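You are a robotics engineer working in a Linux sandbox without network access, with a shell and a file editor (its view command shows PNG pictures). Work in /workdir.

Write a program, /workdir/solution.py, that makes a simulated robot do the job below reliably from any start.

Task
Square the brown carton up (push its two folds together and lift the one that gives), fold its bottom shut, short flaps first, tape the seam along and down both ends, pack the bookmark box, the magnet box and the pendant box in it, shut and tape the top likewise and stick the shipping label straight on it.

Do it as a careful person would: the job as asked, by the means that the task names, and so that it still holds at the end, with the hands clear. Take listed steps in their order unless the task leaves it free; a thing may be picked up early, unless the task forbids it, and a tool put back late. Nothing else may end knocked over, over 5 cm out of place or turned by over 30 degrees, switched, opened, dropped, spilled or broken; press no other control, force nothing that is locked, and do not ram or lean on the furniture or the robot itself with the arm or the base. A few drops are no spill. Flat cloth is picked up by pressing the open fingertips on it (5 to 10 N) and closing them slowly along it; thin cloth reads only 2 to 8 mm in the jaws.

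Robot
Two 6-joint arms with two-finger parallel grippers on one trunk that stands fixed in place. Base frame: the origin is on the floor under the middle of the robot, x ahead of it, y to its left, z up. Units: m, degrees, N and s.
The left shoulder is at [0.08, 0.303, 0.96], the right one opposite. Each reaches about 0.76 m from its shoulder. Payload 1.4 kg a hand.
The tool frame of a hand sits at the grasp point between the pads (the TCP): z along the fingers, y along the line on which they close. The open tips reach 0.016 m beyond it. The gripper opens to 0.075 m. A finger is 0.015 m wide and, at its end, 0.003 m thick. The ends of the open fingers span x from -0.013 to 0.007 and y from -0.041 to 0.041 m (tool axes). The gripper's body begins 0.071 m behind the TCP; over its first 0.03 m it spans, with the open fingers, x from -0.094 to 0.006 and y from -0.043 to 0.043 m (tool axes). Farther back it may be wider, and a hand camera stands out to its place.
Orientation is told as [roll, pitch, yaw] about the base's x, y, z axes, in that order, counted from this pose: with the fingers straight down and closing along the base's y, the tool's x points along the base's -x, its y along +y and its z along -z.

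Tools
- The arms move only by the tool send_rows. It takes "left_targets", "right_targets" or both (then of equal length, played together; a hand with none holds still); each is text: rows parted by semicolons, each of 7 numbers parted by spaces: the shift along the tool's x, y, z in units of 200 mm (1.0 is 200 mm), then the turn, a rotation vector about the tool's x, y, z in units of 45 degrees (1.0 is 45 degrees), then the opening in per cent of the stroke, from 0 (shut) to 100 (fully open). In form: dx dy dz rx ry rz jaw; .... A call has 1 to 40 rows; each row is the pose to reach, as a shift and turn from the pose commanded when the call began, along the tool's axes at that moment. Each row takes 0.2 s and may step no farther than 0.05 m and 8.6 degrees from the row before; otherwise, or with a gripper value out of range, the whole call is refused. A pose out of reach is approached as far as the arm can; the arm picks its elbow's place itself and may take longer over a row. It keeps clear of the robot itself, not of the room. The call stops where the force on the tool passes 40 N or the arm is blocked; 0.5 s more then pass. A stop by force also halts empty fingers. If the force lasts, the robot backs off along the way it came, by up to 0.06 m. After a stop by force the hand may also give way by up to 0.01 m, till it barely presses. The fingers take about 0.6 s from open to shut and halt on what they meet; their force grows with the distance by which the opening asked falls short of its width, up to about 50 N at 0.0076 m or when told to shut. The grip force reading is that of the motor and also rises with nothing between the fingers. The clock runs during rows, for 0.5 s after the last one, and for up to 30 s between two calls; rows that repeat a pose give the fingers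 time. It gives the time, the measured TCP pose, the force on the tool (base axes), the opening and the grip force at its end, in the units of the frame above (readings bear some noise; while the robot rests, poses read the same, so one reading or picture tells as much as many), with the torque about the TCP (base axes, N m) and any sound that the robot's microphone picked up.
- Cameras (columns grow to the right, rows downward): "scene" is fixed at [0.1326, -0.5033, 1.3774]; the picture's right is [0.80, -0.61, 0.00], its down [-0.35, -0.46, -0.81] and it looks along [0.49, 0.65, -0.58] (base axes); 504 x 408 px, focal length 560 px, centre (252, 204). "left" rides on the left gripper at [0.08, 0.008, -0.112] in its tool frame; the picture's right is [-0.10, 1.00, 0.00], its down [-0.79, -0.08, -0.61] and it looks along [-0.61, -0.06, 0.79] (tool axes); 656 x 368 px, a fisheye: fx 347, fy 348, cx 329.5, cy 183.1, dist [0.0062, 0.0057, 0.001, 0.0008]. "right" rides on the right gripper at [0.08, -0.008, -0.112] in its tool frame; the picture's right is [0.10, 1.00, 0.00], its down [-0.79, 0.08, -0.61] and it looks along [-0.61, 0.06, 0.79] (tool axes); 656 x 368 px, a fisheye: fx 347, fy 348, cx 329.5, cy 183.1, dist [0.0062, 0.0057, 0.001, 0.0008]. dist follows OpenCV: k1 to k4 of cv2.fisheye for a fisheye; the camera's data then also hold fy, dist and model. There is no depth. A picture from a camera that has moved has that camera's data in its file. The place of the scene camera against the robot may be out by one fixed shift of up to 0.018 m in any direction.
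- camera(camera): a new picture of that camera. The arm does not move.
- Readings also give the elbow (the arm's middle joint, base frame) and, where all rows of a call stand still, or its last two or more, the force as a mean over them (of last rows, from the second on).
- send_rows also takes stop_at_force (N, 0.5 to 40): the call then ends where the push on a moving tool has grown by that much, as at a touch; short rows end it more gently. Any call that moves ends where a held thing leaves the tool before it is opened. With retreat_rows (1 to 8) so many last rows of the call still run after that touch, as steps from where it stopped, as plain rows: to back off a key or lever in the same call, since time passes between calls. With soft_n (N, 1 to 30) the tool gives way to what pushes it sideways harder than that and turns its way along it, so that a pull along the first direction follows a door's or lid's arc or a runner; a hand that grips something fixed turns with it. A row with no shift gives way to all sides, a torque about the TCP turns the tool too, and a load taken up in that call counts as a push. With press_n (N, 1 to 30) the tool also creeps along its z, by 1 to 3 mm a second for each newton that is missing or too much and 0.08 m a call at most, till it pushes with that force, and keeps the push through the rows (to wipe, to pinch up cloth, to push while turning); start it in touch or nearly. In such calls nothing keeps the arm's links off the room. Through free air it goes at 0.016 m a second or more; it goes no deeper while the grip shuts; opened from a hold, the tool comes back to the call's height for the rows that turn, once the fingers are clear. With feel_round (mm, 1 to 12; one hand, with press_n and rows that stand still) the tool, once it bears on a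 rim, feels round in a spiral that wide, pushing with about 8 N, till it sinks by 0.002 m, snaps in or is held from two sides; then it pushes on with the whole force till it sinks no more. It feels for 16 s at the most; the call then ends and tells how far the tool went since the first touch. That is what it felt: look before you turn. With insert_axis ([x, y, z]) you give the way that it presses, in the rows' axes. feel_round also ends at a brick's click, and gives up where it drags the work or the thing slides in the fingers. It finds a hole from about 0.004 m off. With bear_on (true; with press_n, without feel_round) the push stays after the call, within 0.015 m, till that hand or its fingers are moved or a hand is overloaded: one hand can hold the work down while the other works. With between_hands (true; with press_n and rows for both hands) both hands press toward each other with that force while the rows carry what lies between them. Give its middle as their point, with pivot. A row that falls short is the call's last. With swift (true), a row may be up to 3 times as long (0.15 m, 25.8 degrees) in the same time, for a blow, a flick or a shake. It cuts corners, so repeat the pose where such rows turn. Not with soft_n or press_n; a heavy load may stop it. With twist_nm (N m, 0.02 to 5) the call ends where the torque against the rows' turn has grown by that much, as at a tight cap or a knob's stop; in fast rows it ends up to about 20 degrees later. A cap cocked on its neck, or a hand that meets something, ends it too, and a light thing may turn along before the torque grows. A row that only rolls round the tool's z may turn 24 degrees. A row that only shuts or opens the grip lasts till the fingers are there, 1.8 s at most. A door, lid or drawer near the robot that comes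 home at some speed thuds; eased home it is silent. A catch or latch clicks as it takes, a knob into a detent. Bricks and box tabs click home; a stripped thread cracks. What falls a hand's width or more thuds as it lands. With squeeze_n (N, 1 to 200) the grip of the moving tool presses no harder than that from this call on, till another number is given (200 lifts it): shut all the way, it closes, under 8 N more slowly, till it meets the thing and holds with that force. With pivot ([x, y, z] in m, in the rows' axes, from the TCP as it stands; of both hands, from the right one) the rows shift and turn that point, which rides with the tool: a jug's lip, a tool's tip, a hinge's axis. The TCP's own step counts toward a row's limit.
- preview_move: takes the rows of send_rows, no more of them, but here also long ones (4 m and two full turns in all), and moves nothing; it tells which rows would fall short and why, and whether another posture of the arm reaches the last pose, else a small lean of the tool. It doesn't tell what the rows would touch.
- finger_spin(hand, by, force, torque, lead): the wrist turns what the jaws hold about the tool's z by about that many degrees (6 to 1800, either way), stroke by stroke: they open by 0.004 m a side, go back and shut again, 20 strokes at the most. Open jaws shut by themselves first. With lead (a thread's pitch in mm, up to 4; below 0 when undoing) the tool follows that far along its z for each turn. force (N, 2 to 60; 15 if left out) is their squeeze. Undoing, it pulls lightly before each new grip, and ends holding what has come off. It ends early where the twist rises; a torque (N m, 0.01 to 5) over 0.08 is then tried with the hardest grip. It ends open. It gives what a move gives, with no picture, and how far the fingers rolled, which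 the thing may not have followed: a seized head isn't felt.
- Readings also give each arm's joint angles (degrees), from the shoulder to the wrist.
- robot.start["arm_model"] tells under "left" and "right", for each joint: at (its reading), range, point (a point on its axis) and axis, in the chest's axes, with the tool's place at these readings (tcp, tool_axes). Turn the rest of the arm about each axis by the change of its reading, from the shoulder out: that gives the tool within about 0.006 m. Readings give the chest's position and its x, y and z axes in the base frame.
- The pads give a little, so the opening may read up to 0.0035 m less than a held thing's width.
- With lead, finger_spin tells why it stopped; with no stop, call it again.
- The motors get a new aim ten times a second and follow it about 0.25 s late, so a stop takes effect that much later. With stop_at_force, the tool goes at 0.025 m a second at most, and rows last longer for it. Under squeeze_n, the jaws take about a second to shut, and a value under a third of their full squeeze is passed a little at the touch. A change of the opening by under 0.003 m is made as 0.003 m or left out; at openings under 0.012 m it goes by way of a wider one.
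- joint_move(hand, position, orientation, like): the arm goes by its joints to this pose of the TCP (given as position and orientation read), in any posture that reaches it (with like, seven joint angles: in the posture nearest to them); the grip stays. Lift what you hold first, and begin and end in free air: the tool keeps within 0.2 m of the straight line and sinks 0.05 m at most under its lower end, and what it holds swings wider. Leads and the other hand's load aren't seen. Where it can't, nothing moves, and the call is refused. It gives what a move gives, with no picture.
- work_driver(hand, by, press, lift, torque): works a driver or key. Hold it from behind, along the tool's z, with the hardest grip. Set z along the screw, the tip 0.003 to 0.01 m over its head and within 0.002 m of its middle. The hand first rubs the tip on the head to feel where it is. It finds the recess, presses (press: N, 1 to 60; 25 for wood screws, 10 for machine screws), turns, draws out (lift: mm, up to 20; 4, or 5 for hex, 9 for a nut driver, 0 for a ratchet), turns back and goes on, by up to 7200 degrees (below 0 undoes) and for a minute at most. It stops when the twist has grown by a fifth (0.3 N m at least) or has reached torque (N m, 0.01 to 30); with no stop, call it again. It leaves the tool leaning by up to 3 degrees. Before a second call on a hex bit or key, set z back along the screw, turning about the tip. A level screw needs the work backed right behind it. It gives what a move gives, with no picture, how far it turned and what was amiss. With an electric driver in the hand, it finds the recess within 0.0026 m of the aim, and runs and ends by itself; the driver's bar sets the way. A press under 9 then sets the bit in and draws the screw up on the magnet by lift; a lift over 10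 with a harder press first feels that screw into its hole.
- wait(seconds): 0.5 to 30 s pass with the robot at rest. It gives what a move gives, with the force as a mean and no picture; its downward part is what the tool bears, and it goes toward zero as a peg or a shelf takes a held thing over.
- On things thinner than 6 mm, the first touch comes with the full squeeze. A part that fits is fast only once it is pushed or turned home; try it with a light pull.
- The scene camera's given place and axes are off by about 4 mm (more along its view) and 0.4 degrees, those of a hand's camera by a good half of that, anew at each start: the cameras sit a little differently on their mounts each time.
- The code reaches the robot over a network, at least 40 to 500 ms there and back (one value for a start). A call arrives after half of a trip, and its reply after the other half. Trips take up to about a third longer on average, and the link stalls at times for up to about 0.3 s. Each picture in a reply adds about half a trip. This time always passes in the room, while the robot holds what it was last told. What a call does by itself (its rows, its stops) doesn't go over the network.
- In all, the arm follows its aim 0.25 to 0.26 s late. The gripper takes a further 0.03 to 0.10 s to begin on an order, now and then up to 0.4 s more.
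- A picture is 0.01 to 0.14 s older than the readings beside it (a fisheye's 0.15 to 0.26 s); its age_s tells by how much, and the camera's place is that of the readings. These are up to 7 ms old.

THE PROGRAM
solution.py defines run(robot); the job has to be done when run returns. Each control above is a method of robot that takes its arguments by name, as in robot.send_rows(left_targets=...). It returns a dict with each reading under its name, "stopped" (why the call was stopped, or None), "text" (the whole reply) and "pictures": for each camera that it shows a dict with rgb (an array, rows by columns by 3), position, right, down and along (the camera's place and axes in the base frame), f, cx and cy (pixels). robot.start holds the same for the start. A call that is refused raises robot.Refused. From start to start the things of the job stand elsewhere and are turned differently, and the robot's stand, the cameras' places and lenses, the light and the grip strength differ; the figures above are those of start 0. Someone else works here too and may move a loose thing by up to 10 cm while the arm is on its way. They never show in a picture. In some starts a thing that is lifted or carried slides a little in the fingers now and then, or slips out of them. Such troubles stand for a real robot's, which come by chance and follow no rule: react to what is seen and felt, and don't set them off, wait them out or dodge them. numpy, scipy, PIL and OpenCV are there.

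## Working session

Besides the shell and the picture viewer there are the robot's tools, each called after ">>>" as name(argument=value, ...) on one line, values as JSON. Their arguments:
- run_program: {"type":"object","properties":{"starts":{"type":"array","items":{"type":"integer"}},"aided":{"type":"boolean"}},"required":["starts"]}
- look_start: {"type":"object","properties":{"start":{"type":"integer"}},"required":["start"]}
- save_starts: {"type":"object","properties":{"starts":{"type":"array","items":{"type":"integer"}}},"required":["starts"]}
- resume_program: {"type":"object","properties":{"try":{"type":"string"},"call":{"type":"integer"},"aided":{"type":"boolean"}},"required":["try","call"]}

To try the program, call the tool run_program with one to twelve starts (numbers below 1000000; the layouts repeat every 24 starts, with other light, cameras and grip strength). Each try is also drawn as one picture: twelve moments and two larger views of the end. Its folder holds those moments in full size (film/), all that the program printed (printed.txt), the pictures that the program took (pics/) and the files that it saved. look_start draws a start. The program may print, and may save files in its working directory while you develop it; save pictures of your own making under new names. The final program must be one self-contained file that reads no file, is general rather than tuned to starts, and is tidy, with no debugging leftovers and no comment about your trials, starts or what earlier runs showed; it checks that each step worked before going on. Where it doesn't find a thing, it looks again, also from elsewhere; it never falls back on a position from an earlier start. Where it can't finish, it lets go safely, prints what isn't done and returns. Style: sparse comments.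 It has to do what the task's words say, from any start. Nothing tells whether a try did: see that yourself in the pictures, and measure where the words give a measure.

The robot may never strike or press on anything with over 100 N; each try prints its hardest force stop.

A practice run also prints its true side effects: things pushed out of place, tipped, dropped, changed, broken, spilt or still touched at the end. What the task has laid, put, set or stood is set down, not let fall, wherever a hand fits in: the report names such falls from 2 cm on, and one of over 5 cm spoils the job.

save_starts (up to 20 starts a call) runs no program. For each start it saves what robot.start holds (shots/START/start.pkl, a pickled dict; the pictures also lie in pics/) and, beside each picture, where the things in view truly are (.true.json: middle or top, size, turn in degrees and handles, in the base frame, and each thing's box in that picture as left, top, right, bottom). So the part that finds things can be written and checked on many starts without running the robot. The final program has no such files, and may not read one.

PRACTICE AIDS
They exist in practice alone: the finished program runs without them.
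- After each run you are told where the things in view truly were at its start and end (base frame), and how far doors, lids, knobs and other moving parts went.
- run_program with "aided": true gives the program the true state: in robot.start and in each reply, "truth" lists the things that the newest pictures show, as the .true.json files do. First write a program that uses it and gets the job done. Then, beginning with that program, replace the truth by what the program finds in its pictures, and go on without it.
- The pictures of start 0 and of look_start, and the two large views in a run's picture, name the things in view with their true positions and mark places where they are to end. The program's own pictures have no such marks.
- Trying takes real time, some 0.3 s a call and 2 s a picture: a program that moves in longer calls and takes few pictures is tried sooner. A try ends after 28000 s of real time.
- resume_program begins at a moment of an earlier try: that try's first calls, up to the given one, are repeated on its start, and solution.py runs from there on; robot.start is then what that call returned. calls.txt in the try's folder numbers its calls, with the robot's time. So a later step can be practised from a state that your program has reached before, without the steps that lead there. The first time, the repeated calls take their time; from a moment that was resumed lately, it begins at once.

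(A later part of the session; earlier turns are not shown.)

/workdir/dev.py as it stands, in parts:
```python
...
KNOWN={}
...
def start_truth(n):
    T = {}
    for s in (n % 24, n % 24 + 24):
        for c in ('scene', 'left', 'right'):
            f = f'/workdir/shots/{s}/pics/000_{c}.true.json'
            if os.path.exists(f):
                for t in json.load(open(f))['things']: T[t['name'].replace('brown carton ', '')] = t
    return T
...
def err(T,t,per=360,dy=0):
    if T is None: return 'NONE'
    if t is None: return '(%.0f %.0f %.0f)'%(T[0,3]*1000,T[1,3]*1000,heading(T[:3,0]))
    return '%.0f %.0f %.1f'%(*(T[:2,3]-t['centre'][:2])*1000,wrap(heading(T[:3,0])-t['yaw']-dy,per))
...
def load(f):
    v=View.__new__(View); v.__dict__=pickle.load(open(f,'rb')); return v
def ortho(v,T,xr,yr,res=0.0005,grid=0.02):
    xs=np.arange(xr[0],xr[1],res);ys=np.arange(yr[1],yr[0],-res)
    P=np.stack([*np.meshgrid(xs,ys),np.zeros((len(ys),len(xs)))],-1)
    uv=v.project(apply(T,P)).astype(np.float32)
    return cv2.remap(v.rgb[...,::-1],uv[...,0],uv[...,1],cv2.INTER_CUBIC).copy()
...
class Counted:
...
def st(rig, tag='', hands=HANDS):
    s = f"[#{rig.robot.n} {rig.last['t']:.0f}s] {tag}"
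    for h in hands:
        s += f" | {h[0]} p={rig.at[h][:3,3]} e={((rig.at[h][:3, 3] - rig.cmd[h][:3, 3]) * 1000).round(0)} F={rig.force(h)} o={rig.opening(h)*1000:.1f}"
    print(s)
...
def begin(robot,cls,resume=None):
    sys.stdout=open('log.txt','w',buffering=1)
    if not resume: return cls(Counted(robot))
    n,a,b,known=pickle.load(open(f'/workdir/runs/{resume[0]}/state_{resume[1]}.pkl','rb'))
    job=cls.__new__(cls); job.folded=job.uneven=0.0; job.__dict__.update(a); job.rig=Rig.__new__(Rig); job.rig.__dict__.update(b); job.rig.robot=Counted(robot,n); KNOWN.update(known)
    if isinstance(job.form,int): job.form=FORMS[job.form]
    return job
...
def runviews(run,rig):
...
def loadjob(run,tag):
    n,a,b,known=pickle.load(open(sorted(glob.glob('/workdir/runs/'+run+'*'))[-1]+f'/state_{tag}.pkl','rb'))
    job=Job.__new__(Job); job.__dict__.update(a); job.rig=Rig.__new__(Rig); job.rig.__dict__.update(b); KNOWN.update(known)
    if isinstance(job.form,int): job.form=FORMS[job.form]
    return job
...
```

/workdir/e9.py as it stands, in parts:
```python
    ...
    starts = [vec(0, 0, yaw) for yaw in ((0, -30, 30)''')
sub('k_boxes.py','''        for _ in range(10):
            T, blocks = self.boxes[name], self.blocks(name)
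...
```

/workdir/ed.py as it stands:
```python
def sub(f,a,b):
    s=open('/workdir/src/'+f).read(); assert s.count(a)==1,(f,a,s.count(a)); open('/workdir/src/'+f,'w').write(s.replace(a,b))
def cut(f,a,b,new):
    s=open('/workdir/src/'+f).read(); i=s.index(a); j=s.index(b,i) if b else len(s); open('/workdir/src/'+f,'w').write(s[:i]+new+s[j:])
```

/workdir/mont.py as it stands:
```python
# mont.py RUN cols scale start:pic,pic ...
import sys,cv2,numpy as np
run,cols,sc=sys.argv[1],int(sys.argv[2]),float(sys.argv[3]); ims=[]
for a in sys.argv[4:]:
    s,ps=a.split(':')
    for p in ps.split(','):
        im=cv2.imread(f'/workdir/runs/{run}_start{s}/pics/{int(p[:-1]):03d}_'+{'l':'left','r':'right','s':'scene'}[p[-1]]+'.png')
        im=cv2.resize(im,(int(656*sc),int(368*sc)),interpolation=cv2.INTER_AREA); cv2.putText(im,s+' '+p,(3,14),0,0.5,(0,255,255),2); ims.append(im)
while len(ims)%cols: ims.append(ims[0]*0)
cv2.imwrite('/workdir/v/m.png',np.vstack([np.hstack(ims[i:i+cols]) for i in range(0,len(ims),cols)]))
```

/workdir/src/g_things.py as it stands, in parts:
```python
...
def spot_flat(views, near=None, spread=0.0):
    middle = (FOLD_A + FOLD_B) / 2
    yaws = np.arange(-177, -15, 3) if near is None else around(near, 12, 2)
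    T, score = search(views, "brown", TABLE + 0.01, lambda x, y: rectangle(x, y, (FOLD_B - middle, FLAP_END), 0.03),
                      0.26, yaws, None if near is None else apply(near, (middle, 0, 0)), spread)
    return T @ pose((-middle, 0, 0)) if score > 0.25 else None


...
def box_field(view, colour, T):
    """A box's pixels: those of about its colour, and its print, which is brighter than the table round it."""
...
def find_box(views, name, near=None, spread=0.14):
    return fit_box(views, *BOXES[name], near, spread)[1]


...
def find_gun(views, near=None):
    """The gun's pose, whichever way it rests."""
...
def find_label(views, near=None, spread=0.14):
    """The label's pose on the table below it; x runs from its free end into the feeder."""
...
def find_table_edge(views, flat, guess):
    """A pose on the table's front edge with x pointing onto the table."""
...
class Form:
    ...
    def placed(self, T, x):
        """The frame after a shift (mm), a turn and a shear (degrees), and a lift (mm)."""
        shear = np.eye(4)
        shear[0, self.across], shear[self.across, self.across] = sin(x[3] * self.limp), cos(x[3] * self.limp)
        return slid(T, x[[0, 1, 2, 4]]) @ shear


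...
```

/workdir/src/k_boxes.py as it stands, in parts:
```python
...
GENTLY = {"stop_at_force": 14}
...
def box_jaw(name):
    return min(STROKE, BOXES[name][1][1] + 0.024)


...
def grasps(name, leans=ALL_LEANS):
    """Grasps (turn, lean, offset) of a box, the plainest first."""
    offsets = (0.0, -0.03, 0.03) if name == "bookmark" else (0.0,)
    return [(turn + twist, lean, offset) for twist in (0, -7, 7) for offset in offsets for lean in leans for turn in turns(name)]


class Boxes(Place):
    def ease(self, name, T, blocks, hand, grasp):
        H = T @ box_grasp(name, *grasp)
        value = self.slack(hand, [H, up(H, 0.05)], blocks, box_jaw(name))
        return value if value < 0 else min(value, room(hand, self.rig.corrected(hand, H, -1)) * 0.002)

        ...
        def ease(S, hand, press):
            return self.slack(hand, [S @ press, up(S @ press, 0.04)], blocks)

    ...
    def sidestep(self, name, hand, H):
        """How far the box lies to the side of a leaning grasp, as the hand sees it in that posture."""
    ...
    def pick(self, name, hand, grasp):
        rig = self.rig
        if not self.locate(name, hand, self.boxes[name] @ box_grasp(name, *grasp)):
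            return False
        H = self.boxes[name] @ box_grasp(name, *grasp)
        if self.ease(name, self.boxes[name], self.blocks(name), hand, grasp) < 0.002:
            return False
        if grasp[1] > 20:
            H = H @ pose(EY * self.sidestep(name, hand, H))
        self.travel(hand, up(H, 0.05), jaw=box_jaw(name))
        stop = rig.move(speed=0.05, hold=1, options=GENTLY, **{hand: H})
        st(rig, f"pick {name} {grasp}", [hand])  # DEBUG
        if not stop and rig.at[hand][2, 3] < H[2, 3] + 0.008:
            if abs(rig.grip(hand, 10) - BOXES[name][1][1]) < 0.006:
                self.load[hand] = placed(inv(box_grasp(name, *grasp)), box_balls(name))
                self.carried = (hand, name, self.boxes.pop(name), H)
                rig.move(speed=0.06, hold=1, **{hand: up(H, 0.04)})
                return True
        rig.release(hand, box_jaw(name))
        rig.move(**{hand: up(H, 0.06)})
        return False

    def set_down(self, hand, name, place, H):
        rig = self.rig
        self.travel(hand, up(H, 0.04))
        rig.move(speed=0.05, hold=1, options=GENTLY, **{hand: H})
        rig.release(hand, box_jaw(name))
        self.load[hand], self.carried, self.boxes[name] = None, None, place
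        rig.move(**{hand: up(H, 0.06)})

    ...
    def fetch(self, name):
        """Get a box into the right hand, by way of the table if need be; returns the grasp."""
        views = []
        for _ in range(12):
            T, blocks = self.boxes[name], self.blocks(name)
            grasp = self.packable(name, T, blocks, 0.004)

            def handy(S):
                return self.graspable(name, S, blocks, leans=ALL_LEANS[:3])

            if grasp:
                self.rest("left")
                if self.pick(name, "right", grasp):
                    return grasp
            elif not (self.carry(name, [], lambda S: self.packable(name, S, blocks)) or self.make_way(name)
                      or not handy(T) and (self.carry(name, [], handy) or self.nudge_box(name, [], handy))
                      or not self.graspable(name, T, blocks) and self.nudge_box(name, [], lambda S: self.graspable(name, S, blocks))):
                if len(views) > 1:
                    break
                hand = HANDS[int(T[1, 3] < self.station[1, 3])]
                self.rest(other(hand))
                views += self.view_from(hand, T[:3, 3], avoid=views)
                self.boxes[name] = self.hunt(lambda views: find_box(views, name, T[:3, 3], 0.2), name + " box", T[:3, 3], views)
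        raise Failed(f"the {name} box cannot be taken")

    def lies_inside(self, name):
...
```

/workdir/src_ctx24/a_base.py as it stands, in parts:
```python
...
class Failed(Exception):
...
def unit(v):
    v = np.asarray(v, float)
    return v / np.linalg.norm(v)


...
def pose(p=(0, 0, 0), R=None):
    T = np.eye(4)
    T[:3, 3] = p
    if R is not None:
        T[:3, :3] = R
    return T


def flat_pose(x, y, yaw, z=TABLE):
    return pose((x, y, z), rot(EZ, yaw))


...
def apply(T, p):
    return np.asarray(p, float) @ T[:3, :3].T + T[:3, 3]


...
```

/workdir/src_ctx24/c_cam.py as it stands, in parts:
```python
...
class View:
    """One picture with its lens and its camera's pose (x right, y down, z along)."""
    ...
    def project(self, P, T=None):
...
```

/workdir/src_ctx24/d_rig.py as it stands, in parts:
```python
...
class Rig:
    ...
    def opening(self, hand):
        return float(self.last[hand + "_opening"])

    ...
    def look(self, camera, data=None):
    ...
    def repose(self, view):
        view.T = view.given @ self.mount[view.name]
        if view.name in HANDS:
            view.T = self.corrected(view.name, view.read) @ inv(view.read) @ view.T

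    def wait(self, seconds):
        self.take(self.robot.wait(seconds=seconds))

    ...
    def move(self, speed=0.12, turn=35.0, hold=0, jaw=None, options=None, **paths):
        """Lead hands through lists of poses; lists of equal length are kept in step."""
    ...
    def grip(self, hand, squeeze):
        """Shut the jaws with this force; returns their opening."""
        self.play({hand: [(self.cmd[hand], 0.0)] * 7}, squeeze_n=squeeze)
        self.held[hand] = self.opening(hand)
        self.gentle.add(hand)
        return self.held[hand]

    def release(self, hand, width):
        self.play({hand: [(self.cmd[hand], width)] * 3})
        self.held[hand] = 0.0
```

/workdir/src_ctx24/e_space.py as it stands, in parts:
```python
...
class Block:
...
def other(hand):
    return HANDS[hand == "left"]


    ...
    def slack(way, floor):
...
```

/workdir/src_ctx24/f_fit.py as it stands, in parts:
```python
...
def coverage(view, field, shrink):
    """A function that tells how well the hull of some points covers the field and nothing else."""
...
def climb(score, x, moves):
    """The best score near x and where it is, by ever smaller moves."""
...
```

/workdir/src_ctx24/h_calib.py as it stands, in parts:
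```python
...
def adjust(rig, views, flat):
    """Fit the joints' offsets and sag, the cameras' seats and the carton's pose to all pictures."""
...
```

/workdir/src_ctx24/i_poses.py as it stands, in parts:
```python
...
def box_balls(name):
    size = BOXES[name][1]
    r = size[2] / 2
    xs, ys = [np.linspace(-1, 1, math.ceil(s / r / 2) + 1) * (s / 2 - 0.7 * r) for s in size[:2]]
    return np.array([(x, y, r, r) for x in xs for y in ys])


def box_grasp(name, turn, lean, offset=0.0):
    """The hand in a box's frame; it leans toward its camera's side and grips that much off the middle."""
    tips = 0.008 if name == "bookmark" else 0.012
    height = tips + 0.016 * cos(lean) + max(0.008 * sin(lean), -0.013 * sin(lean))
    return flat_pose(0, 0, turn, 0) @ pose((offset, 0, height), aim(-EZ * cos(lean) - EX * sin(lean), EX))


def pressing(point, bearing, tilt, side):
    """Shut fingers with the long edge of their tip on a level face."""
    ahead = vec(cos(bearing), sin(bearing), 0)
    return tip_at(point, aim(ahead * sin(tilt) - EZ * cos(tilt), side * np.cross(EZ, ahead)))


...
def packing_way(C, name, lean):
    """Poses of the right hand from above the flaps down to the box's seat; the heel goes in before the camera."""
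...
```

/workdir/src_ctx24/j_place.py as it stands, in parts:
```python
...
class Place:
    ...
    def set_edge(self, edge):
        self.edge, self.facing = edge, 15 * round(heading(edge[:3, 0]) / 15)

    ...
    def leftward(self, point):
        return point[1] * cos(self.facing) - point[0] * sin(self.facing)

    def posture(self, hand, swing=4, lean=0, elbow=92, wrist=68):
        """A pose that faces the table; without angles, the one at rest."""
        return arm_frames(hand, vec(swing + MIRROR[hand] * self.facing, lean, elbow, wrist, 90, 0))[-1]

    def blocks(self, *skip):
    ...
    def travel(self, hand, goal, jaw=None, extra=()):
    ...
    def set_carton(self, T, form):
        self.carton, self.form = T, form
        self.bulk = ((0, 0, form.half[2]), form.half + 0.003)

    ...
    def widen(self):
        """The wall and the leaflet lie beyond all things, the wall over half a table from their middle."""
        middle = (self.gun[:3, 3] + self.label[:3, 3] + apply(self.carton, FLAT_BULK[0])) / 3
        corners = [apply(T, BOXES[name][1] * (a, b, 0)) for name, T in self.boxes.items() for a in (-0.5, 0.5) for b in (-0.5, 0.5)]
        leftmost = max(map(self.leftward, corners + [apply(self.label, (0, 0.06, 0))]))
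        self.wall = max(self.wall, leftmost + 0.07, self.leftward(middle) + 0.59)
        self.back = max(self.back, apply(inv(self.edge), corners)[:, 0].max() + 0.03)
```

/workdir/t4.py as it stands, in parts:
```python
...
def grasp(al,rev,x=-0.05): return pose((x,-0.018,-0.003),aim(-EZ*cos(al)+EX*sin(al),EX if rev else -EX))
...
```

```bash
cd /workdir && cat >> dev.py <<'E'
def blind(run,start):
    # an unaided run's pictures, posed by an offline calibration
    class R: pass
    r=R(); r.start=pickle.load(open(f'/workdir/shots/{start}/start.pkl','rb')); job=Job(r); rig=job.rig; named={}
    M={h:inv(rig.read[h])@View(r.start['pictures'][h]).T for h in HANDS}
    for f in sorted(glob.glob(f'/workdir/runs/{run}_start{start}/pics/*.png'),key=lambda f:int(os.path.basename(f).split('_')[0])):
        cam=f[:-4].split('_')[-1]
        if cam=='scene': continue
        d=json.load(open(f[:-4]+'.json')); d['rgb']=cv2.imread(f)[...,::-1]
        U,_,V=np.linalg.svd(np.column_stack([d['right'],d['down'],d['along']]))
        rig.read[cam]=pose(d['position'],U@V)@inv(M[cam]); rig.read[other(cam)]=job.posture(other(cam))
        for h in HANDS: rig.at[h]=rig.read[h]; rig.last[h+'_opening']=0.075*(os.path.basename(f)[:3]=='000')
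        named[os.path.basename(f)[:5].replace('_','')]=rig.look(cam,d)
    views=list(named.values())
    T,ok=adjust(rig,views[2:22],spot_flat(views[:5]))
    for v in views: rig.repose(v)
    return job,named,T
E
grep -n "def survey" -A44 src/*.py | cut -d- -f3-; cat > t132.py <<'E'
from dev import *
job,N,T=blind(123,131); print(list(N)[:24],T[:3,3])
near=flat_pose(0.64,-0.09,64)
for k in '410r 423r 427r 430r 433r 437r 441l 445r 449l 453r 458l'.split():
    B=find_box([N[k]],'pendant',near); print(k,err(B,None))
pickle.dump((job.rig.offset,job.rig.mount),open('cal131.pkl','wb'))
E
python3 t132.py 2>&1 | cut -c1-200
```

```text
src/j_place.py:239:    def survey(self):
        rig = self.rig
        views = [rig.look(c, data) for c, data in rig.robot.start["pictures"].items()]
        clutter = [Block(pose((0.8, 0, TABLE)), (0.6, 1.0, FEEDER_TOP))]
        for _ in range(3):
            flat = spot_flat(views)
            if flat is None:
                rig.move(**{h: self.posture(h) for h in HANDS})
                views = [rig.look(c) for c in ("scene",) + HANDS]
                continue
            self.set_edge(find_table_edge(views, flat, flat @ flat_pose(0.075, -FLAP_END, 90, 0)))
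            self.rest("right", "left")
            views = [self.snapshot(h) for h in HANDS]
            for h in HANDS:
                for T in self.outlooks(h, flat, self.blocks() + clutter):
                    self.travel(h, T, extra=clutter)
                    views.append(self.snapshot(h))
                self.travel(h, self.posture(h), extra=clutter)
            views.append(rig.look("scene"))
            self.carton, sound = adjust(rig, views, flat)
            if sound:
                break
            views = views[-1:] + [rig.look(c) for c in HANDS]
        else:
            raise Failed("the flat carton cannot be measured")
        self.set_edge(find_table_edge(views, self.carton, self.edge))
        left, right = apply(self.edge, (0.22, 0.32, 0)), apply(self.edge, (0.25, -0.35, 0))
        self.label = self.hunt(find_label, "label", left + self.edge[:3, 0] * 0.1, views, clutter)
        for name in BOXES:
            self.boxes[name] = self.hunt(lambda v: find_box(v, name), name + " box", left, views, clutter)
        self.gun = self.hunt(find_gun, "tape gun", right, views, clutter)
        self.widen()

    def widen(self):
        """The wall and the leaflet lie beyond all things, the wall over half a table from their middle."""
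        middle = (self.gun[:3, 3] + self.label[:3, 3] + apply(self.carton, FLAT_BULK[0])) / 3
        corners = [apply(T, BOXES[name][1] * (a, b, 0)) for name, T in self.boxes.items() for a in (-0.5, 0.5) for b in (-0.5, 0.5)]
        leftmost = max(map(self.leftward, corners + [apply(self.label, (0, 0.06, 0))]))
        self.wall = max(self.wall, leftmost + 0.07, self.leftward(middle) + 0.59)
        self.back = max(self.back, apply(inv(self.edge), corners)[:, 0].max() + 0.03)
  calib [0.5, 0.6, 0.8, 0.6, 0.6, 2.2, 0.9, 1.0, 0.7, 0.5, 0.8, 0.8, 0.6, 1.2, 0.5, 0.7, 0.4, 0.4, 0.5, 0.5]
  calib [0.5, 0.6, 0.8, 0.5, 0.6, 2.2, 0.9, 1.0, 0.7, 0.4, 0.8, 0.8, 0.6, 1.1, 0.5, 0.7, 0.4, 0.4, 0.5, 0.5]
  calib [0.5, 0.6, 0.8, 0.5, 0.6, 2.2, 0.9, 1.0, 0.7, 0.4, 0.8, 0.7, 0.6, 1.1, 0.5, 0.7, 0.4, 0.4, 0.4, 0.5]
['000l', '000r', '004l', '007r', '011l', '014l', '018l', '021l', '025l', '029l', '032l', '036l', '039l', '044r', '048r', '052r', '055r', '059r', '062r', '066r', '069r', '073r', '080r', '084r'] [ 0.422
Traceback (most recent call last):
  File "/workdir/t132.py", line 5, in <module>
    B=find_box([N[k]],'pendant',near); print(k,err(B,None))
  File "/workdir/src/g_things.py", line 93, in find_box
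    return fit_box(views, *BOXES[name], near, spread)[1]
           ~~~~~~~^^^^^^^^^^^^^^^^^^^^^^^^^^^^^^^^^^^
  File "/workdir/src/g_things.py", line 73, in fit_box
    T, score = search(views, colour, TABLE + size[2] * 0.8, lambda x, y: rectangle(x, y, size / 2), size[0] / 2 + 0.04,
               ~~~~~~^^^^^^^^^^^^^^^^^^^^^^^^^^^^^^^^^^^^^^^^^^^^^^^^^^^^^^^^^^^^^^^^^^^^^^^^^^^^^^^^^^^^^^^^^^^^^^^^^^
  File "/workdir/src/f_fit.py", line 25, in search
    image, seen, cells = level_map(views, [v.field(colour, 5) for v in views], z, low, high)
                         ~~~~~~~~~^^^^^^^^^^^^^^^^^^^^^^^^^^^^^^^^^^^^^^^^^^^^^^^^^^^^^^^^^^
  File "/workdir/src/f_fit.py", line 8, in level_map
    xs, ys = np.arange(low[0], high[0], GRID), np.arange(low[1], high[1], GRID)
             ~~~~~~~~~^^^^^^^^^^^^^^^^^^^^^^^
ValueError: The truth value of an array with more than one element is ambiguous. Use a.any() or a.all()
```

```bash
cd /workdir && sed -i 's/near=flat_pose(0.64,-0.09,64)/near=vec(0.63,-0.09,0.74)/' t132.py && python3 t132.py 2>&1 | cut -c1-200 | tail -26
```

```text
  calib [0.5, 0.6, 0.8, 0.6, 0.6, 2.2, 0.9, 1.0, 0.7, 0.5, 0.8, 0.8, 0.6, 1.2, 0.5, 0.7, 0.4, 0.4, 0.5, 0.5]
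  calib [0.5, 0.6, 0.8, 0.5, 0.6, 2.2, 0.9, 1.0, 0.7, 0.4, 0.8, 0.8, 0.6, 1.1, 0.5, 0.7, 0.4, 0.4, 0.5, 0.5]
  calib [0.5, 0.6, 0.8, 0.5, 0.6, 2.2, 0.9, 1.0, 0.7, 0.4, 0.8, 0.7, 0.6, 1.1, 0.5, 0.7, 0.4, 0.4, 0.4, 0.5]
['000l', '000r', '004l', '007r', '011l', '014l', '018l', '021l', '025l', '029l', '032l', '036l', '039l', '044r', '048r', '052r', '055r', '059r', '062r', '066r', '069r', '073r', '080r', '084r'] [ 0.422
      box yellow [0.054 0.054 0.034] 1 0.70 [ 3.  13.5 -2. ] 0.96 0.32
410r (602 -108 -1)
      box yellow [0.054 0.054 0.034] 1 0.37 [ 13.5  -7.5 -24. ] 1.00 0.15
423r (644 -92 -27)
      box yellow [0.054 0.054 0.034] 1 0.59 [  3.  -10.5   1. ] 0.91 0.25
427r (640 -90 66)
      box yellow [0.054 0.054 0.034] 1 0.65 [15. -9.  0.] 1.00 0.26
430r (640 -91 62)
433r NONE
      box yellow [0.054 0.054 0.034] 1 0.23 [18.  6.  9.] 0.18 0.07
437r NONE
      box yellow [0.054 0.054 0.034] 1 0.87 [ -6.  -37.5  -3. ] 0.94 0.12
441l (640 -91 60)
      box yellow [0.054 0.054 0.034] 1 0.25 [21.  0. -4.] 0.18 0.08
445r NONE
      box yellow [0.054 0.054 0.034] 1 0.86 [ -6. -39.  -1.] 0.96 0.13
449l (640 -90 60)
      box yellow [0.054 0.054 0.034] 1 0.24 [24.   7.5  7. ] 0.18 0.08
453r NONE
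      box yellow [0.054 0.054 0.034] 1 0.86 [ -1.5 -34.5   5. ] 0.94 0.13
458l (641 -90 60)
```

```bash
cd /workdir && sed -n 1,66p src/j_place.py; python3 - <<'E'
from dev import *
L=pickle.load(open('layouts.pkl','rb'))
for n in range(24):
    t=start_truth(n); l=t.get('leaflet'); e=L[n]['edge']
    print(n,'edge %.3f %.3f'%tuple(e[:2,3]),l and (apply(inv(e),vec(*l['centre'])).round(3),l['yaw'],l.get('size')),'pend',apply(inv(e),L[n]['boxes']['pendant'][:3,3])[:2], 'label',apply(inv(e),L[n]['label'][:3,3])[:2])
E
```

```text
# ---------------------------------------------------------------- the work place

BODY = [Block(pose((-0.1, 0, 0.45)), (0.25, 0.6, 0.45)), Block(pose((-0.1, 0, 0.45)), (0.273, 0.6, 0.42)),
        Block(pose((-0.05, 0, 1.1)), (0.09, 0.1, 0.4))]
GUN_PARTS = (((-0.085, -0.018, 0.029), (0.07, 0.013, 0.029)), ((0.037, 0.0075, 0.029), (0.053, 0.053, 0.029)),
             ((0.12, -0.04, 0.029), (0.035, 0.025, 0.029)))
FLAT_BULK = ((0.075, 0, 0.006), (0.185, FLAP_END, 0.006))


def lying(T, size):
    return Block(up(T, size[2] / 2), np.asarray(size) / 2)


def gun_blocks(G):
    return [Block(G @ pose(centre), half) for centre, half in GUN_PARTS]


def beside(balls, blocks):
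    return min([1.0] + [float((b.distance(balls[:, :3]) - balls[:, 3]).min()) for b in blocks])


def footprint(C, hand, T):
    """The room, lined up with the frame C, that a hand at T takes near the table."""
    balls = placed(inv(C), np.vstack([arm_balls(hand, T, 0), placed(T, tip_balls(0))]))
    low = balls[balls[:, 2] - balls[:, 3] < 0.048]
    a, b = (low[:, :3] - low[:, 3:]).min(0), (low[:, :3] + low[:, 3:]).max(0)
    return Block(C @ pose((a + b) / 2), (b - a) / 2 + (0.004, 0.004, 0.1))


def first_good(options, score, enough):
    """The first option that scores enough, else the best; and its score."""
    best = (None, -1.0)
    for option in options:
        value = score(option)
        if value > best[1]:
            best = (option, value)
        if value >= enough:
            break
    return best


class Place:
    """What stands where, how to look at it, and free travel between it."""

    def __init__(self, robot):
        self.rig = Rig(robot)
        self.boxes, self.gun, self.label, self.carton = {}, None, None, None
        self.form, self.shear, self.folded, self.uneven, self.bulk = None, 88.0, 0.0, 0.0, FLAT_BULK
        self.edge, self.facing, self.wall, self.back = None, 0.0, 0.41, 0.39
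        self.load, self.carried, self.station = dict.fromkeys(HANDS), None, None
        self.gun_home = self.gun_turned = self.bending = self.lost = None

    def set_edge(self, edge):
        self.edge, self.facing = edge, 15 * round(heading(edge[:3, 0]) / 15)

    def spot(self, ahead, left, yaw=0.0):
        """A pose on the table, counted from the robot's middle along the table's axes."""
        return flat_pose(0, 0, self.facing) @ flat_pose(ahead, left, yaw, 0)

    def leftward(self, point):
        return point[1] * cos(self.facing) - point[0] * sin(self.facing)

    def posture(self, hand, swing=4, lean=0, elbow=92, wrist=68):
        """A pose that faces the table; without angles, the one at rest."""
        return arm_frames(hand, vec(swing + MIRROR[hand] * self.facing, lean, elbow, wrist, 90, 0))[-1]

0 edge 0.307 0.094 None pend [0.371 0.037] label [0.338 0.212]
1 edge 0.226 -0.144 None pend [0.35  0.086] label [0.304 0.283]
2 edge 0.264 -0.178 None pend [0.265 0.248] label [0.395 0.273]
3 edge 0.263 -0.109 None pend [ 0.314 -0.076] label [0.3   0.186]
4 edge 0.316 -0.154 None pend [0.231 0.26 ] label [0.333 0.344]
5 edge 0.272 -0.041 None pend [0.404 0.145] label [0.381 0.27 ]
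6 edge 0.357 -0.075 None pend [0.319 0.007] label [0.371 0.287]
7 edge 0.309 -0.099 None pend [0.309 0.195] label [0.271 0.383]
8 edge 0.259 -0.185 None pend [0.329 0.063] label [0.392 0.256]
9 edge 0.368 -0.242 None pend [0.346 0.085] label [0.317 0.352]
10 edge 0.265 -0.185 None pend [0.411 0.084] label [0.289 0.402]
11 edge 0.273 -0.130 None pend [0.34  0.027] label [0.312 0.29 ]
12 edge 0.265 -0.080 None pend [0.186 0.404] label [0.32 0.29]
13 edge 0.266 -0.242 None pend [0.408 0.227] label [0.329 0.38 ]
14 edge 0.249 -0.172 None pend [ 0.317 -0.065] label [0.318 0.252]
15 edge 0.222 -0.168 None pend [0.325 0.174] label [0.303 0.353]
16 edge 0.312 -0.130 None pend [0.384 0.004] label [0.345 0.262]
17 edge 0.260 -0.191 None pend [0.19  0.323] label [0.341 0.299]
18 edge 0.277 -0.178 None pend [0.336 0.232] label [0.327 0.361]
19 edge 0.277 -0.080 None pend [0.329 0.186] label [0.308 0.29 ]
20 edge 0.308 -0.078 None pend [0.236 0.345] label [0.327 0.288]
21 edge 0.216 -0.138 None pend [ 0.375 -0.027] label [0.318 0.312]
22 edge 0.200 -0.317 None pend [0.366 0.038] label [0.325 0.287]
23 edge 0.324 -0.208 None pend [0.312 0.133] label [0.346 0.345]
```

```bash
cd /workdir && cat > t133.py <<'E'
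from dev import *
import io,contextlib
job,N,T=blind(123,131); views=list(N.values())[2:22]
job.carton=T
with contextlib.redirect_stdout(io.StringIO()):
    job.set_edge(find_table_edge(views,T,T@flat_pose(0.075,-FLAP_END,90,0))); job.label=find_label(views); job.gun=find_gun(views)
    job.boxes={k:find_box(views,k) for k in BOXES}
job.widen(); print('edge',job.edge[:3,3],'back',job.back)
job.boxes={'pendant':flat_pose(0.640,-0.091,61)}; job.gun=flat_pose(0.478,-0.466,40)
job.station=flat_pose(0.434,-0.131,-91); job.set_carton(job.station,OPEN)
job.rig.robot=None; pickle.dump(job,open('job131.pkl','wb'))
ims=[]
for k in ('380r','404r','427r'):
    im=ortho(N[k],flat_pose(0,0,0),(0.45,0.85),(-0.4,0.2),0.001); x=int((job.edge[0,3]+job.back-0.45)*1000); im[:,x]=(0,255,0); ims.append(im)
cv2.imwrite('v/m.png',np.hstack(ims))
E
python3 t133.py | tail -1; cat > t134.py <<'E'
from dev import *
job=pickle.load(open('job131.pkl','rb')); job.form=OPEN
for back in (job.back,job.back+0.02,job.back+0.04,job.back+0.06):
    job.back=back; T=job.boxes['pendant']; blocks=job.blocks('pendant')
    r=sorted(((job.ease('pendant',T,blocks,h,g),h,g) for h in HANDS for g in grasps('pendant')),reverse=True)[:3]
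    top=EZ*0.034
    p=max((job.slack(h,[T@pressing(top,b,t,s),up(T@pressing(top,b,t,s),0.04)],blocks),h,b,t,s) for h in HANDS for t in (40,55) for b in range(0,360,20) for s in (1,-1))
    print(round(back,3),[(round(a,4),b,c) for a,b,c in r],p)
E
python3 t134.py; grep -h -o "leaflet[^;]*" runs/*/log.txt | head -3; python3 - <<'E'
import pickle,glob,numpy as np,sys
sys.path.insert(0,'/workdir')
from dev import *
seen={}
for f in sorted(glob.glob('/workdir/runs/1*/state_6.pkl')+glob.glob('/workdir/runs/09*/state_6.pkl')):
    s=int(f.split('start')[1].split('/')[0])
    if s%24 in seen: continue
    try: n,a,b,K=pickle.load(open(f,'rb'))
    except Exception: continue
    if 'leaflet' in K: seen[s%24]=1; l=K['leaflet']; print(s%24,apply(inv(a['edge']),vec(*l['centre'])).round(3),l['yaw'],l.get('tilt'),l['size'],'back %.3f'%a['back'])
E
```

```text
edge [ 0.26  -0.132  0.74 ] back 0.39713024013488996
0.397 [(-0.0052, 'right', (187, 44, 0.0)), (-0.0111, 'right', (90, 44, 0.0)), (-0.0154, 'right', (90, 50, 0.0))] (-0.005805905994969407, 'right', 280, 55, 1)
0.417 [(0.0012, 'right', (173, 44, 0.0)), (0.0011, 'right', (173, 50, 0.0)), (-0.0005, 'right', (180, 44, 0.0))] (-0.005805905994969407, 'right', 280, 55, 1)
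0.437 [(0.02, 'right', (173, 44, 0.0)), (0.0183, 'right', (180, 44, 0.0)), (0.0171, 'right', (187, 50, 0.0))] (-0.005805905994969407, 'right', 280, 55, 1)
0.457 [(0.0249, 'right', (180, 44, 0.0)), (0.0234, 'right', (173, 44, 0.0)), (0.0211, 'right', (187, 50, 0.0))] (-0.005805905994969407, 'right', 280, 55, 1)
6 [ 0.557 -0.111  0.133] -99.0 0 [0.42, 0.193, 0.265] back 0.390
9 [0.566 0.056 0.133] -90.0 0 [0.42, 0.193, 0.265] back 0.403
14 [0.563 0.075 0.133] -82.0 0 [0.42, 0.193, 0.265] back 0.390
15 [ 0.553 -0.046  0.133] -83.0 0 [0.42, 0.193, 0.265] back 0.397
16 [ 0.569 -0.002  0.133] -88.0 0 [0.42, 0.193, 0.265] back 0.445
17 [0.578 0.007 0.133] -93.0 0 [0.42, 0.193, 0.265] back 0.390
18 [ 0.538 -0.009  0.133] -88.0 0 [0.42, 0.193, 0.265] back 0.410
23 [ 0.549 -0.042  0.133] -98.0 0 [0.42, 0.193, 0.265] back 0.390
7 [0.537 0.075 0.133] -103.0 0 [0.42, 0.193, 0.265] back 0.390
2 [ 0.597 -0.056  0.133] -91.0 0 [0.42, 0.193, 0.265] back 0.390
3 [ 0.53  -0.117  0.133] -94.0 0 [0.42, 0.193, 0.265] back 0.390
4 [0.579 0.047 0.133] -89.0 0 [0.42, 0.193, 0.265] back 0.390
5 [ 0.567 -0.021  0.133] -90.0 0 [0.42, 0.193, 0.265] back 0.477
8 [ 0.541 -0.093  0.133] -82.0 0 [0.42, 0.193, 0.265] back 0.390
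19 [ 0.543 -0.053  0.133] -90.0 0 [0.42, 0.193, 0.265] back 0.405
20 [ 0.559 -0.006  0.133] -90.0 0 [0.42, 0.193, 0.265] back 0.390
21 [ 0.553 -0.     0.133] -88.0 0 [0.42, 0.193, 0.265] back 0.436
1 [ 0.57  -0.03   0.133] -95.0 0 [0.42, 0.193, 0.265] back 0.426
22 [ 0.566 -0.004  0.133] -135.0 0 [0.42, 0.193, 0.265] back 0.430
10 [0.552 0.071 0.133] -96.0 0 [0.42, 0.193, 0.265] back 0.458
12 [ 0.557 -0.011  0.133] -90.0 0 [0.42, 0.193, 0.265] back 0.390
13 [0.591 0.037 0.133] -89.0 0 [0.42, 0.193, 0.265] back 0.464
```

View /workdir/v/m.png

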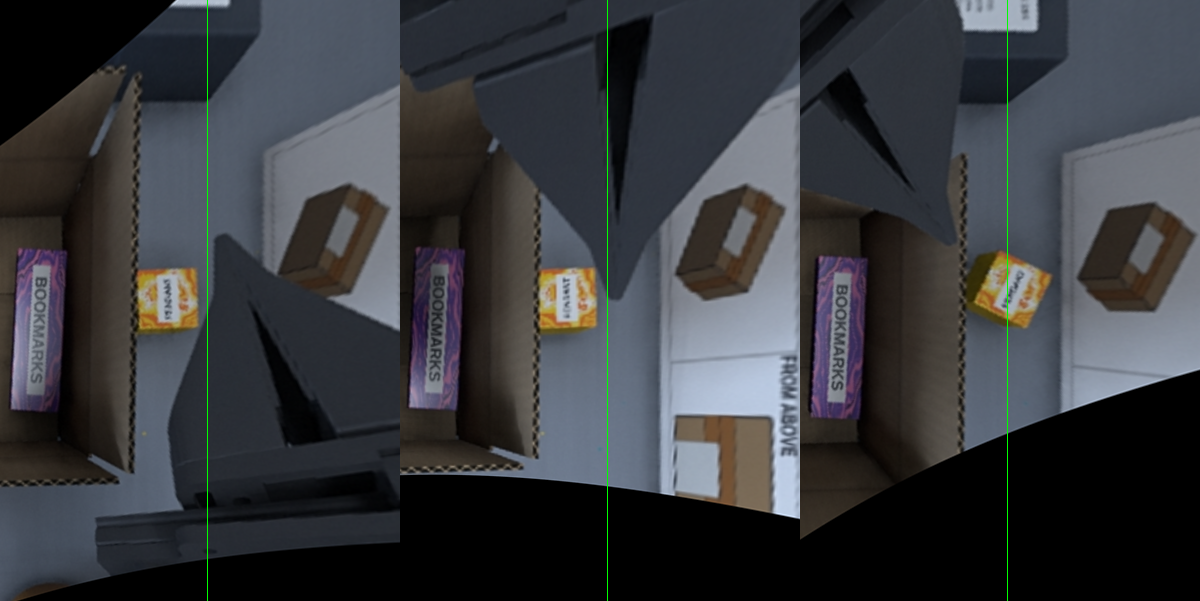

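```bash
cd /workdir && cat > t135.py <<'E'
from dev import *
import io,contextlib,re
from multiprocessing import Pool
def one(d):
    run=os.path.basename(d); log=open(d+'/log.txt').read()
    picks=re.findall(r'sidestep (\S+) (\S+)\n(?:.*\n){0,3}?\[#\d+ \d+s\] pick (\w+) \((.*?)\) \| (\w)',log)
    if not picks or not os.path.exists(d+'/state_0.pkl'): return []
    job=loadjob(run,'0'); rig=job.rig; out=[]; prev=None; k=0
    with contextlib.redirect_stdout(io.StringIO()):
        for nm,v in runviews(run,rig):
            h=v.name; H=rig.at[h].copy()
            if k<len(picks) and rig.opening(h)>0.06 and H[2,3]<0.86 and H[2,2]>-0.93 and prev is not None and h[0]==picks[k][4]:
                name=picks[k][2]; B=find_box([prev],name,apply(H,(0,0,0.1))*(1,1,0)+EZ*TABLE)
                if B is not None:
                    v.fields={} if hasattr(v,'fields') else None
                    out.append((run,nm,name,picks[k][3],float(picks[k][1]),v.__dict__,B,H))
                k+=1
            prev=v
    return out
ds=[d for d in sorted(glob.glob('runs/1[01]*')) if os.path.exists(d+'/log.txt') and 'sidestep' in open(d+'/log.txt').read()]
with Pool(2) as p: R=sum(p.map(one,ds),[])
pickle.dump(R,open('side.pkl','wb')); print(len(ds),len(R))
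E
time python3 t135.py; cat > t136.py <<'E'
from dev import *
R=pickle.load(open('side.pkl','rb')); ims=[]
for run,nm,name,g,step,d,B,H in R:
    v=View.__new__(View); v.__dict__=d; colour,size=BOXES[name]
    cover=coverage(v,box_field(v,colour,B),2); P=apply(B,size*CORNERS); y=H[:3,1]; A=np.c_[np.cross(y,EZ),y,EZ]
    b,x=climb(lambda x:cover(P+A@x*0.001),vec(0,step*1000,0),np.vstack([np.eye(3)*1.5,2*unit(B[:3,3]+EZ*0.015-v.T[:3,3])@A]))
    b2,x2=climb(lambda x:cover(P+A@x*0.001),vec(0,step*1000,0),np.eye(3)[1:]*1.5)
    print(run[:3],run[9:],nm[:5],name[0],g,'step %.0f'%(step*1000),'%.0f %.0f'%(cover(P+y*step),b),x.round(0),x2[1:].round(0))
    im=v.rgb[...,::-1].copy(); cv2.polylines(im,[cv2.convexHull(v.project(P+A@x*0.001).astype(np.int32))],True,(0,255,0)); ims.append(im[:200,200:460])
while len(ims)%6: ims.append(ims[0]*0)
cv2.imwrite('v/m.png',np.vstack([np.hstack(ims[i:i+6]) for i in range(0,min(len(ims),24),6)]))
E
python3 t136.py
```

```text
24 36
109 1010 447_l p 7, 50, 0.0 step -0 803 873 [ 3. -0. -4.] [-0. -3.]
109 1011 106_r p 90, 24, 0.0 step 2 984 1023 [ 5.  2. -4.] [ 1. -1.]
109 1012 112_r p 180, 44, 0.0 step -20 -666 383 [  2. -68.  20.] [-68.  21.]
109 1012 128_r p 180, 50, 0.0 step -2 830 864 [ 8. -2. -2.] [-2.  0.]
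109 1012 469_l m 180, 24, 0.0 step -0 1263 1316 [ 2. -2. -4.] [-1. -2.]
109 1016 107_r p 180, 24, 0.0 step -0 966 1081 [ 5. -1. -9.] [-1. -4.]
109 1017 105_r p 180, 50, 0.0 step -10 966 1051 [-11. -11.  -0.] [-10.  -4.]
109 1017 492_l m 0, 36, 0.0 step -4 1420 1473 [ 6. -4. -5.] [-4. -2.]
109 1023 106_r b 180, 36, 0.03 step -0 1585 1657 [ 1.  1. -4.] [ 1. -2.]
109 1023 125_r p 180, 36, 0.0 step 2 875 965 [ 6.  1. -7.] [ 0. -3.]
109 1028 360_l b 180, 36, 0.0 step -0 1346 1376 [ 2. -1. -2.] [-1. -1.]
111 1030 181_r p 180, 36, 0.0 step -0 831 930 [ 3.  0. 10.] [-0. 11.]
111 1041 109_r p 180, 50, 0.0 step -10 918 1001 [-10. -11.  -0.] [-11.  -4.]
111 1041 127_r p 180, 50, 0.0 step -6 953 989 [-16.  -8.   5.] [-6. -1.]
111 1041 139_r p 180, 50, 0.0 step -6 951 989 [-15.  -7.   4.] [-5. -1.]
111 1041 150_r p 180, 50, 0.0 step -6 941 992 [-20.  -8.   6.] [-5. -1.]
111 1041 162_r p 180, 50, 0.0 step -6 936 981 [-13.  -7.   3.] [-5. -2.]
111 1041 557_l m 0, 36, 0.0 step -0 1364 1392 [ 1. -0. -2.] [-0. -2.]
112 1030 512_r p 173, 36, 0.0 step 2 1131 1137 [-1.  1.  1.] [1. 0.]
112 1050 110_r p 173, 44, 0.0 step -0 804 871 [10.  1. -6.] [ 1. -2.]
115 1018 109_r p 180, 50, 0.0 step -4 856 922 [-21.  -8.   7.] [-5.  0.]
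115 1018 385_l m 0, 24, 0.0 step 2 1431 1481 [ 5.  2. -4.] [ 2. -1.]
115 1018 433_l m 180, 36, 0.0 step -0 1448 1456 [ 3. -0. -1.] [-0.  0.]
115 1019 125_r b 180, 36, 0.0 step 2 1489 1511 [ 4.  2. -4.] [1. 0.]
115 1019 497_r p 263, 44, 0.0 step -2 746 867 [ 9. -1. -7.] [-1. -4.]
115 1021 107_r b 180, 24, 0.0 step -2 1492 1519 [-3. -1. -1.] [-1. -2.]
115 1126 141_r b 0, 36, 0.0 step -0 1670 1713 [ 1. -0.  2.] [-0.  3.]
116 1150 653_r p 90, 24, 0.0 step -2 1095 1135 [ 2. -2.  1.] [-2.  2.]
116 1198 123_r b 0, 36, 0.0 step -0 1662 1701 [1. 1. 1.] [1. 2.]
116 1222 108_r b 0, 36, 0.0 step -0 1648 1675 [ 3.  1. -2.] [ 1. -1.]
116 1246 110_r b 0, 36, 0.0 step -0 1682 1742 [3. 1. 0.] [1. 2.]
119 1086 110_r p 180, 50, 0.0 step -0 732 785 [10.  1. -5.] [ 1. -2.]
119 1089 111_r p 180, 50, 0.0 step -14 983 1034 [ -9. -14.  -0.] [-13.  -3.]
119 1097 408_l b 0, 24, 0.0 step -0 1927 1986 [ 1.  1. -4.] [ 1. -3.]
119 1318 109_r b 0, 36, 0.0 step -0 1598 1666 [2. 1. 2.] [1. 3.]
119 1342 128_r b 0, 36, 0.0 step 2 1507 1525 [ 2.  2. -0.] [2. 1.]
real	0m49.712s
user	1m17.488s
sys	0m4.074s
```

View /workdir/v/m.png

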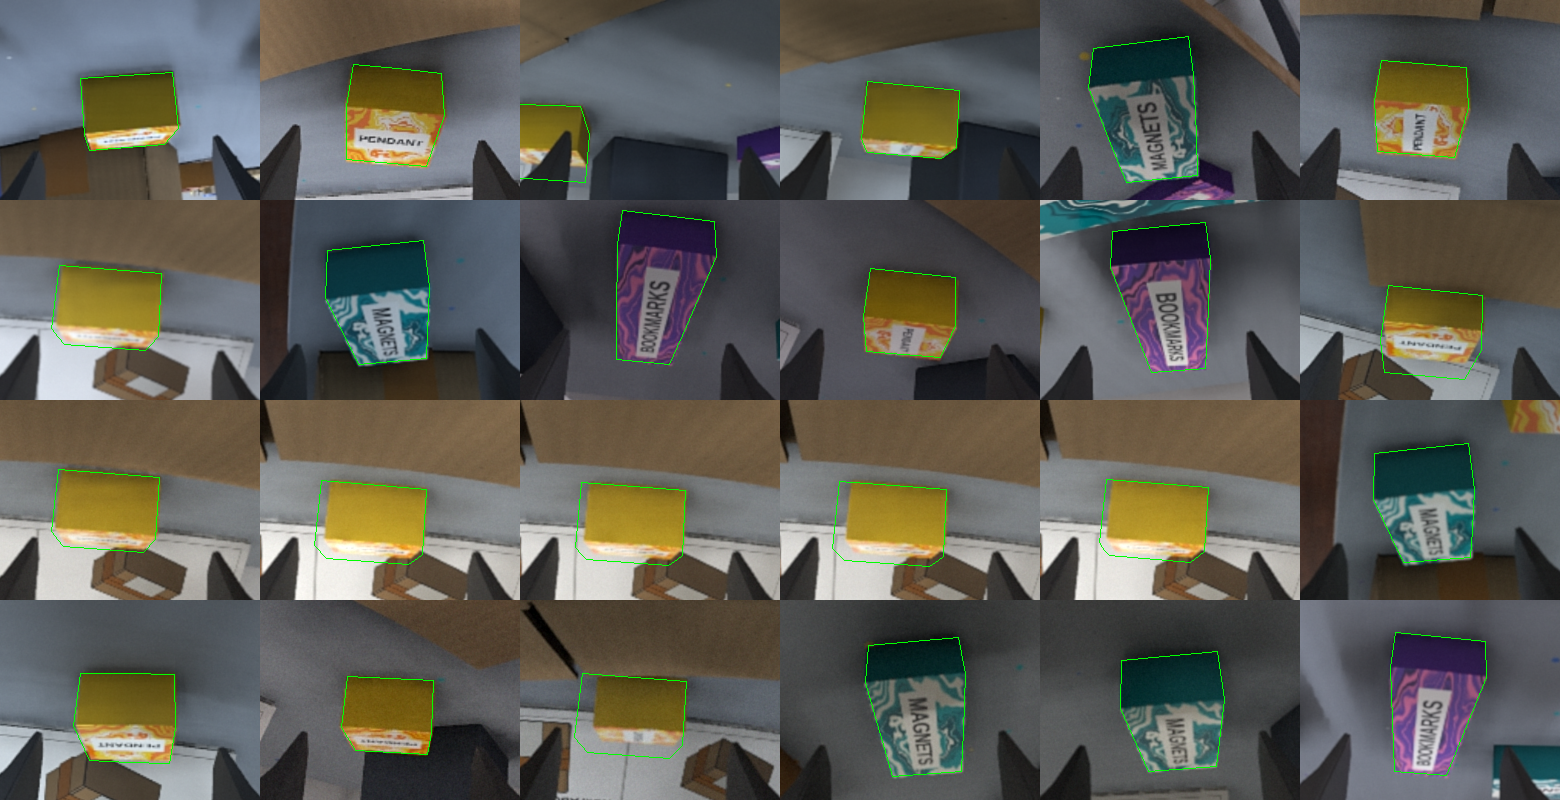

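```bash
cd /workdir && python3 - <<'E'
import glob,os
num=lambda f:int(os.path.basename(f).split('_')[0])
def seg(s,a,b,run=123):
    d=f'runs/{run}_start{s}'; fs=[f for f in sorted(glob.glob(d+'/pics/*.png'),key=num) if num(f)]
    calls=[l.split() for l in open(d+'/calls.txt') if l[0].isdigit()]; cams=[i for i,c in enumerate(calls) if c[3]=='camera']
    m={num(f):i for f,i in zip(fs,cams)}
    print(s,len(fs),len(cams),calls[m[a]][0],' '.join('%.1f%s'%(float(calls[i][1])-float(calls[i-1][1]),calls[i][3][0]*(calls[i][3]!='send_rows')) for i in range(m[a]+1,m[b]+1)))
seg(121,340,352); seg(121,375,387); seg(131,336,348); seg(131,410,423); seg(112,384,396,122); seg(114,347,359,122); seg(113,370,382,122)
E
python3 mont.py 123 3 0.7 121:328l,340r,352r
```

```text
121 80 80 299 1.4 2.8 3.9 1.8 4.8 9.4 1.5 4.4 1.5 1.2w 0.2c
121 80 80 332 1.5 2.8 3.8 1.7 4.8 8.8 1.5 4.1 1.5 1.2w 0.2c
131 126 126 293 1.1 2.9 3.8 1.7 4.3 9.5 1.4 4.2 1.6 1.1w 0.2c
131 126 126 363 3.3 1.1w 0.2c 1.9 2.8 3.3 1.6 3.3 1.4 1.0 3.0 1.2w 0.1c
112 85 85 339 1.1 2.8 3.7 1.6 5.1 9.2 1.5 4.2 1.6 1.1w 0.1c
114 76 76 305 1.1 2.9 3.8 1.6 5.3 9.3 1.4 4.3 1.6 1.1w 0.1c
113 84 84 328 1.2 2.8 3.7 1.6 4.5 9.4 1.4 4.3 1.6 1.0w 0.1c
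```

View /workdir/v/m.png

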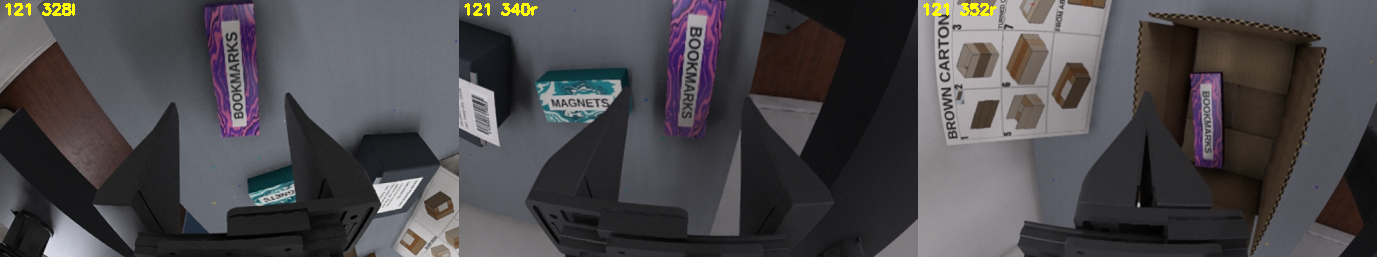

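```bash
cd /workdir && cat > solution.py <<'E'
import sys; sys.path.insert(0,'/workdir')
from dev import *
def run(robot):
    rig=Rig(Counted(robot)); rig.jaw['right']=0.0; rig.held['right']=rig.opening('right'); rig.gentle.add('right')
    def tell(tag):
        KNOWN.pop('bookmark box',None); rig.wait(0.5); rig.look('right'); b=KNOWN.get('bookmark box'); st(rig,tag,['right'])
        if b: print('    ',b['centre'],b['yaw'],b.get('tilt'),b.get('foot_top_z'))
    tell('seat')
    way=packing_way(np.eye(4),'bookmark',-7); C=rig.at['right']@inv(way[-1]); way=[C@T for T in way]
    rig.release('right',0.052); tell('released')
    for T in way[-2:0:-1]:
        rig.move(right=T,speed=0.06,turn=20); tell('out')
E
python3 - <<'E'
from ed import *
sub('j_place.py','''        self.load, self.carried, self.station = dict.fromkeys(HANDS), None, None
''','''        self.load, self.carried, self.station, self.misses = dict.fromkeys(HANDS), None, None, []
''')
s=open('src/j_place.py').read(); i=s.index('        corners = [apply(T, BOXES[name][1] * (a, b, 0)) for name, T in self.boxes.items()')
open('src/j_place.py','w').write(s[:i]+'''        self.wall = max(self.wall, self.leftward(apply(self.label, (0, 0.06, 0))) + 0.07, self.leftward(middle) + 0.59)
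        for name in self.boxes:
            self.allow_for(name)

    def allow_for(self, name, spare=0.07):
        corners = apply(self.boxes[name], BOXES[name][1] * CORNERS)
        self.wall = max(self.wall, max(map(self.leftward, corners)) + spare)
        self.back = max(self.back, apply(inv(self.edge), corners)[:, 0].max() + 0.03)
''')
sub('k_boxes.py','''        H = T @ box_grasp(name, *grasp)
        value = self.slack(hand, [H, up(H, 0.05)], blocks, box_jaw(name))
''','''        """The room for a grasp; none if its kind has missed twice where the box lies."""
        if T is self.boxes.get(name) and self.misses.count((name, hand, grasp[1] > 20)) > 1:
            return -1.0
        H = T @ box_grasp(name, *grasp)
        value = self.slack(hand, [H, up(H, 0.05)], blocks, box_jaw(name))
''')
cut('k_boxes.py','''        if grasp[1] > 20:
            H = H @ pose(EY''','''    def set_down(''','''        if grasp[1] > 20:
            H = up(H @ pose(EY * self.sidestep(name, hand, H)), -0.003)
        self.travel(hand, up(H, 0.05), jaw=box_jaw(name))
        for T in (H, up(H, -0.014)):
            stop = rig.move(speed=0.05, hold=1, options=GENTLY, **{hand: T})
            st(rig, f"pick {name} {grasp}", [hand])  # DEBUG
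            if stop or rig.at[hand][2, 3] > T[2, 3] + 0.008:
                break
            width = rig.grip(hand, 10)
            if abs(width - BOXES[name][1][1]) < 0.006:
                self.load[hand] = placed(inv(box_grasp(name, *grasp)), box_balls(name))
                self.carried, self.misses = (hand, name, self.boxes.pop(name), T), []
                rig.move(speed=0.06, hold=1, **{hand: up(H, 0.04)})
                return True
            rig.release(hand, box_jaw(name))
            if width > 0.01:
                break
        self.misses.append((name, hand, grasp[1] > 20))
        rig.move(jaw=box_jaw(name), **{hand: up(H, 0.06)})
        return False

''')
sub('k_boxes.py','''        views = []
        for _ in range(12):
            T, blocks''','''        views, stuck = [], 0
        for _ in range(14):
            T, blocks''')
sub('k_boxes.py','''                if len(views) > 1:
                    break
''','''                stuck, self.misses = stuck + 1, []
                if stuck > 2:
                    break
''')
sub('k_boxes.py','''name + " box", T[:3, 3], views)
        raise Failed(f"the {name} box cannot be taken")''','''name + " box", T[:3, 3], views)
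                self.allow_for(name, 0.03)
        raise Failed(f"the {name} box cannot be taken")''')
E
sed -i 's/job.folded=job.uneven=0.0;/job.folded=job.uneven=0.0; job.misses=[];/; s/job=Job.__new__(Job); job.__dict__.update(a)/job=Job.__new__(Job); job.misses=[]; job.__dict__.update(a)/' dev.py
```

```text
(no output)
```

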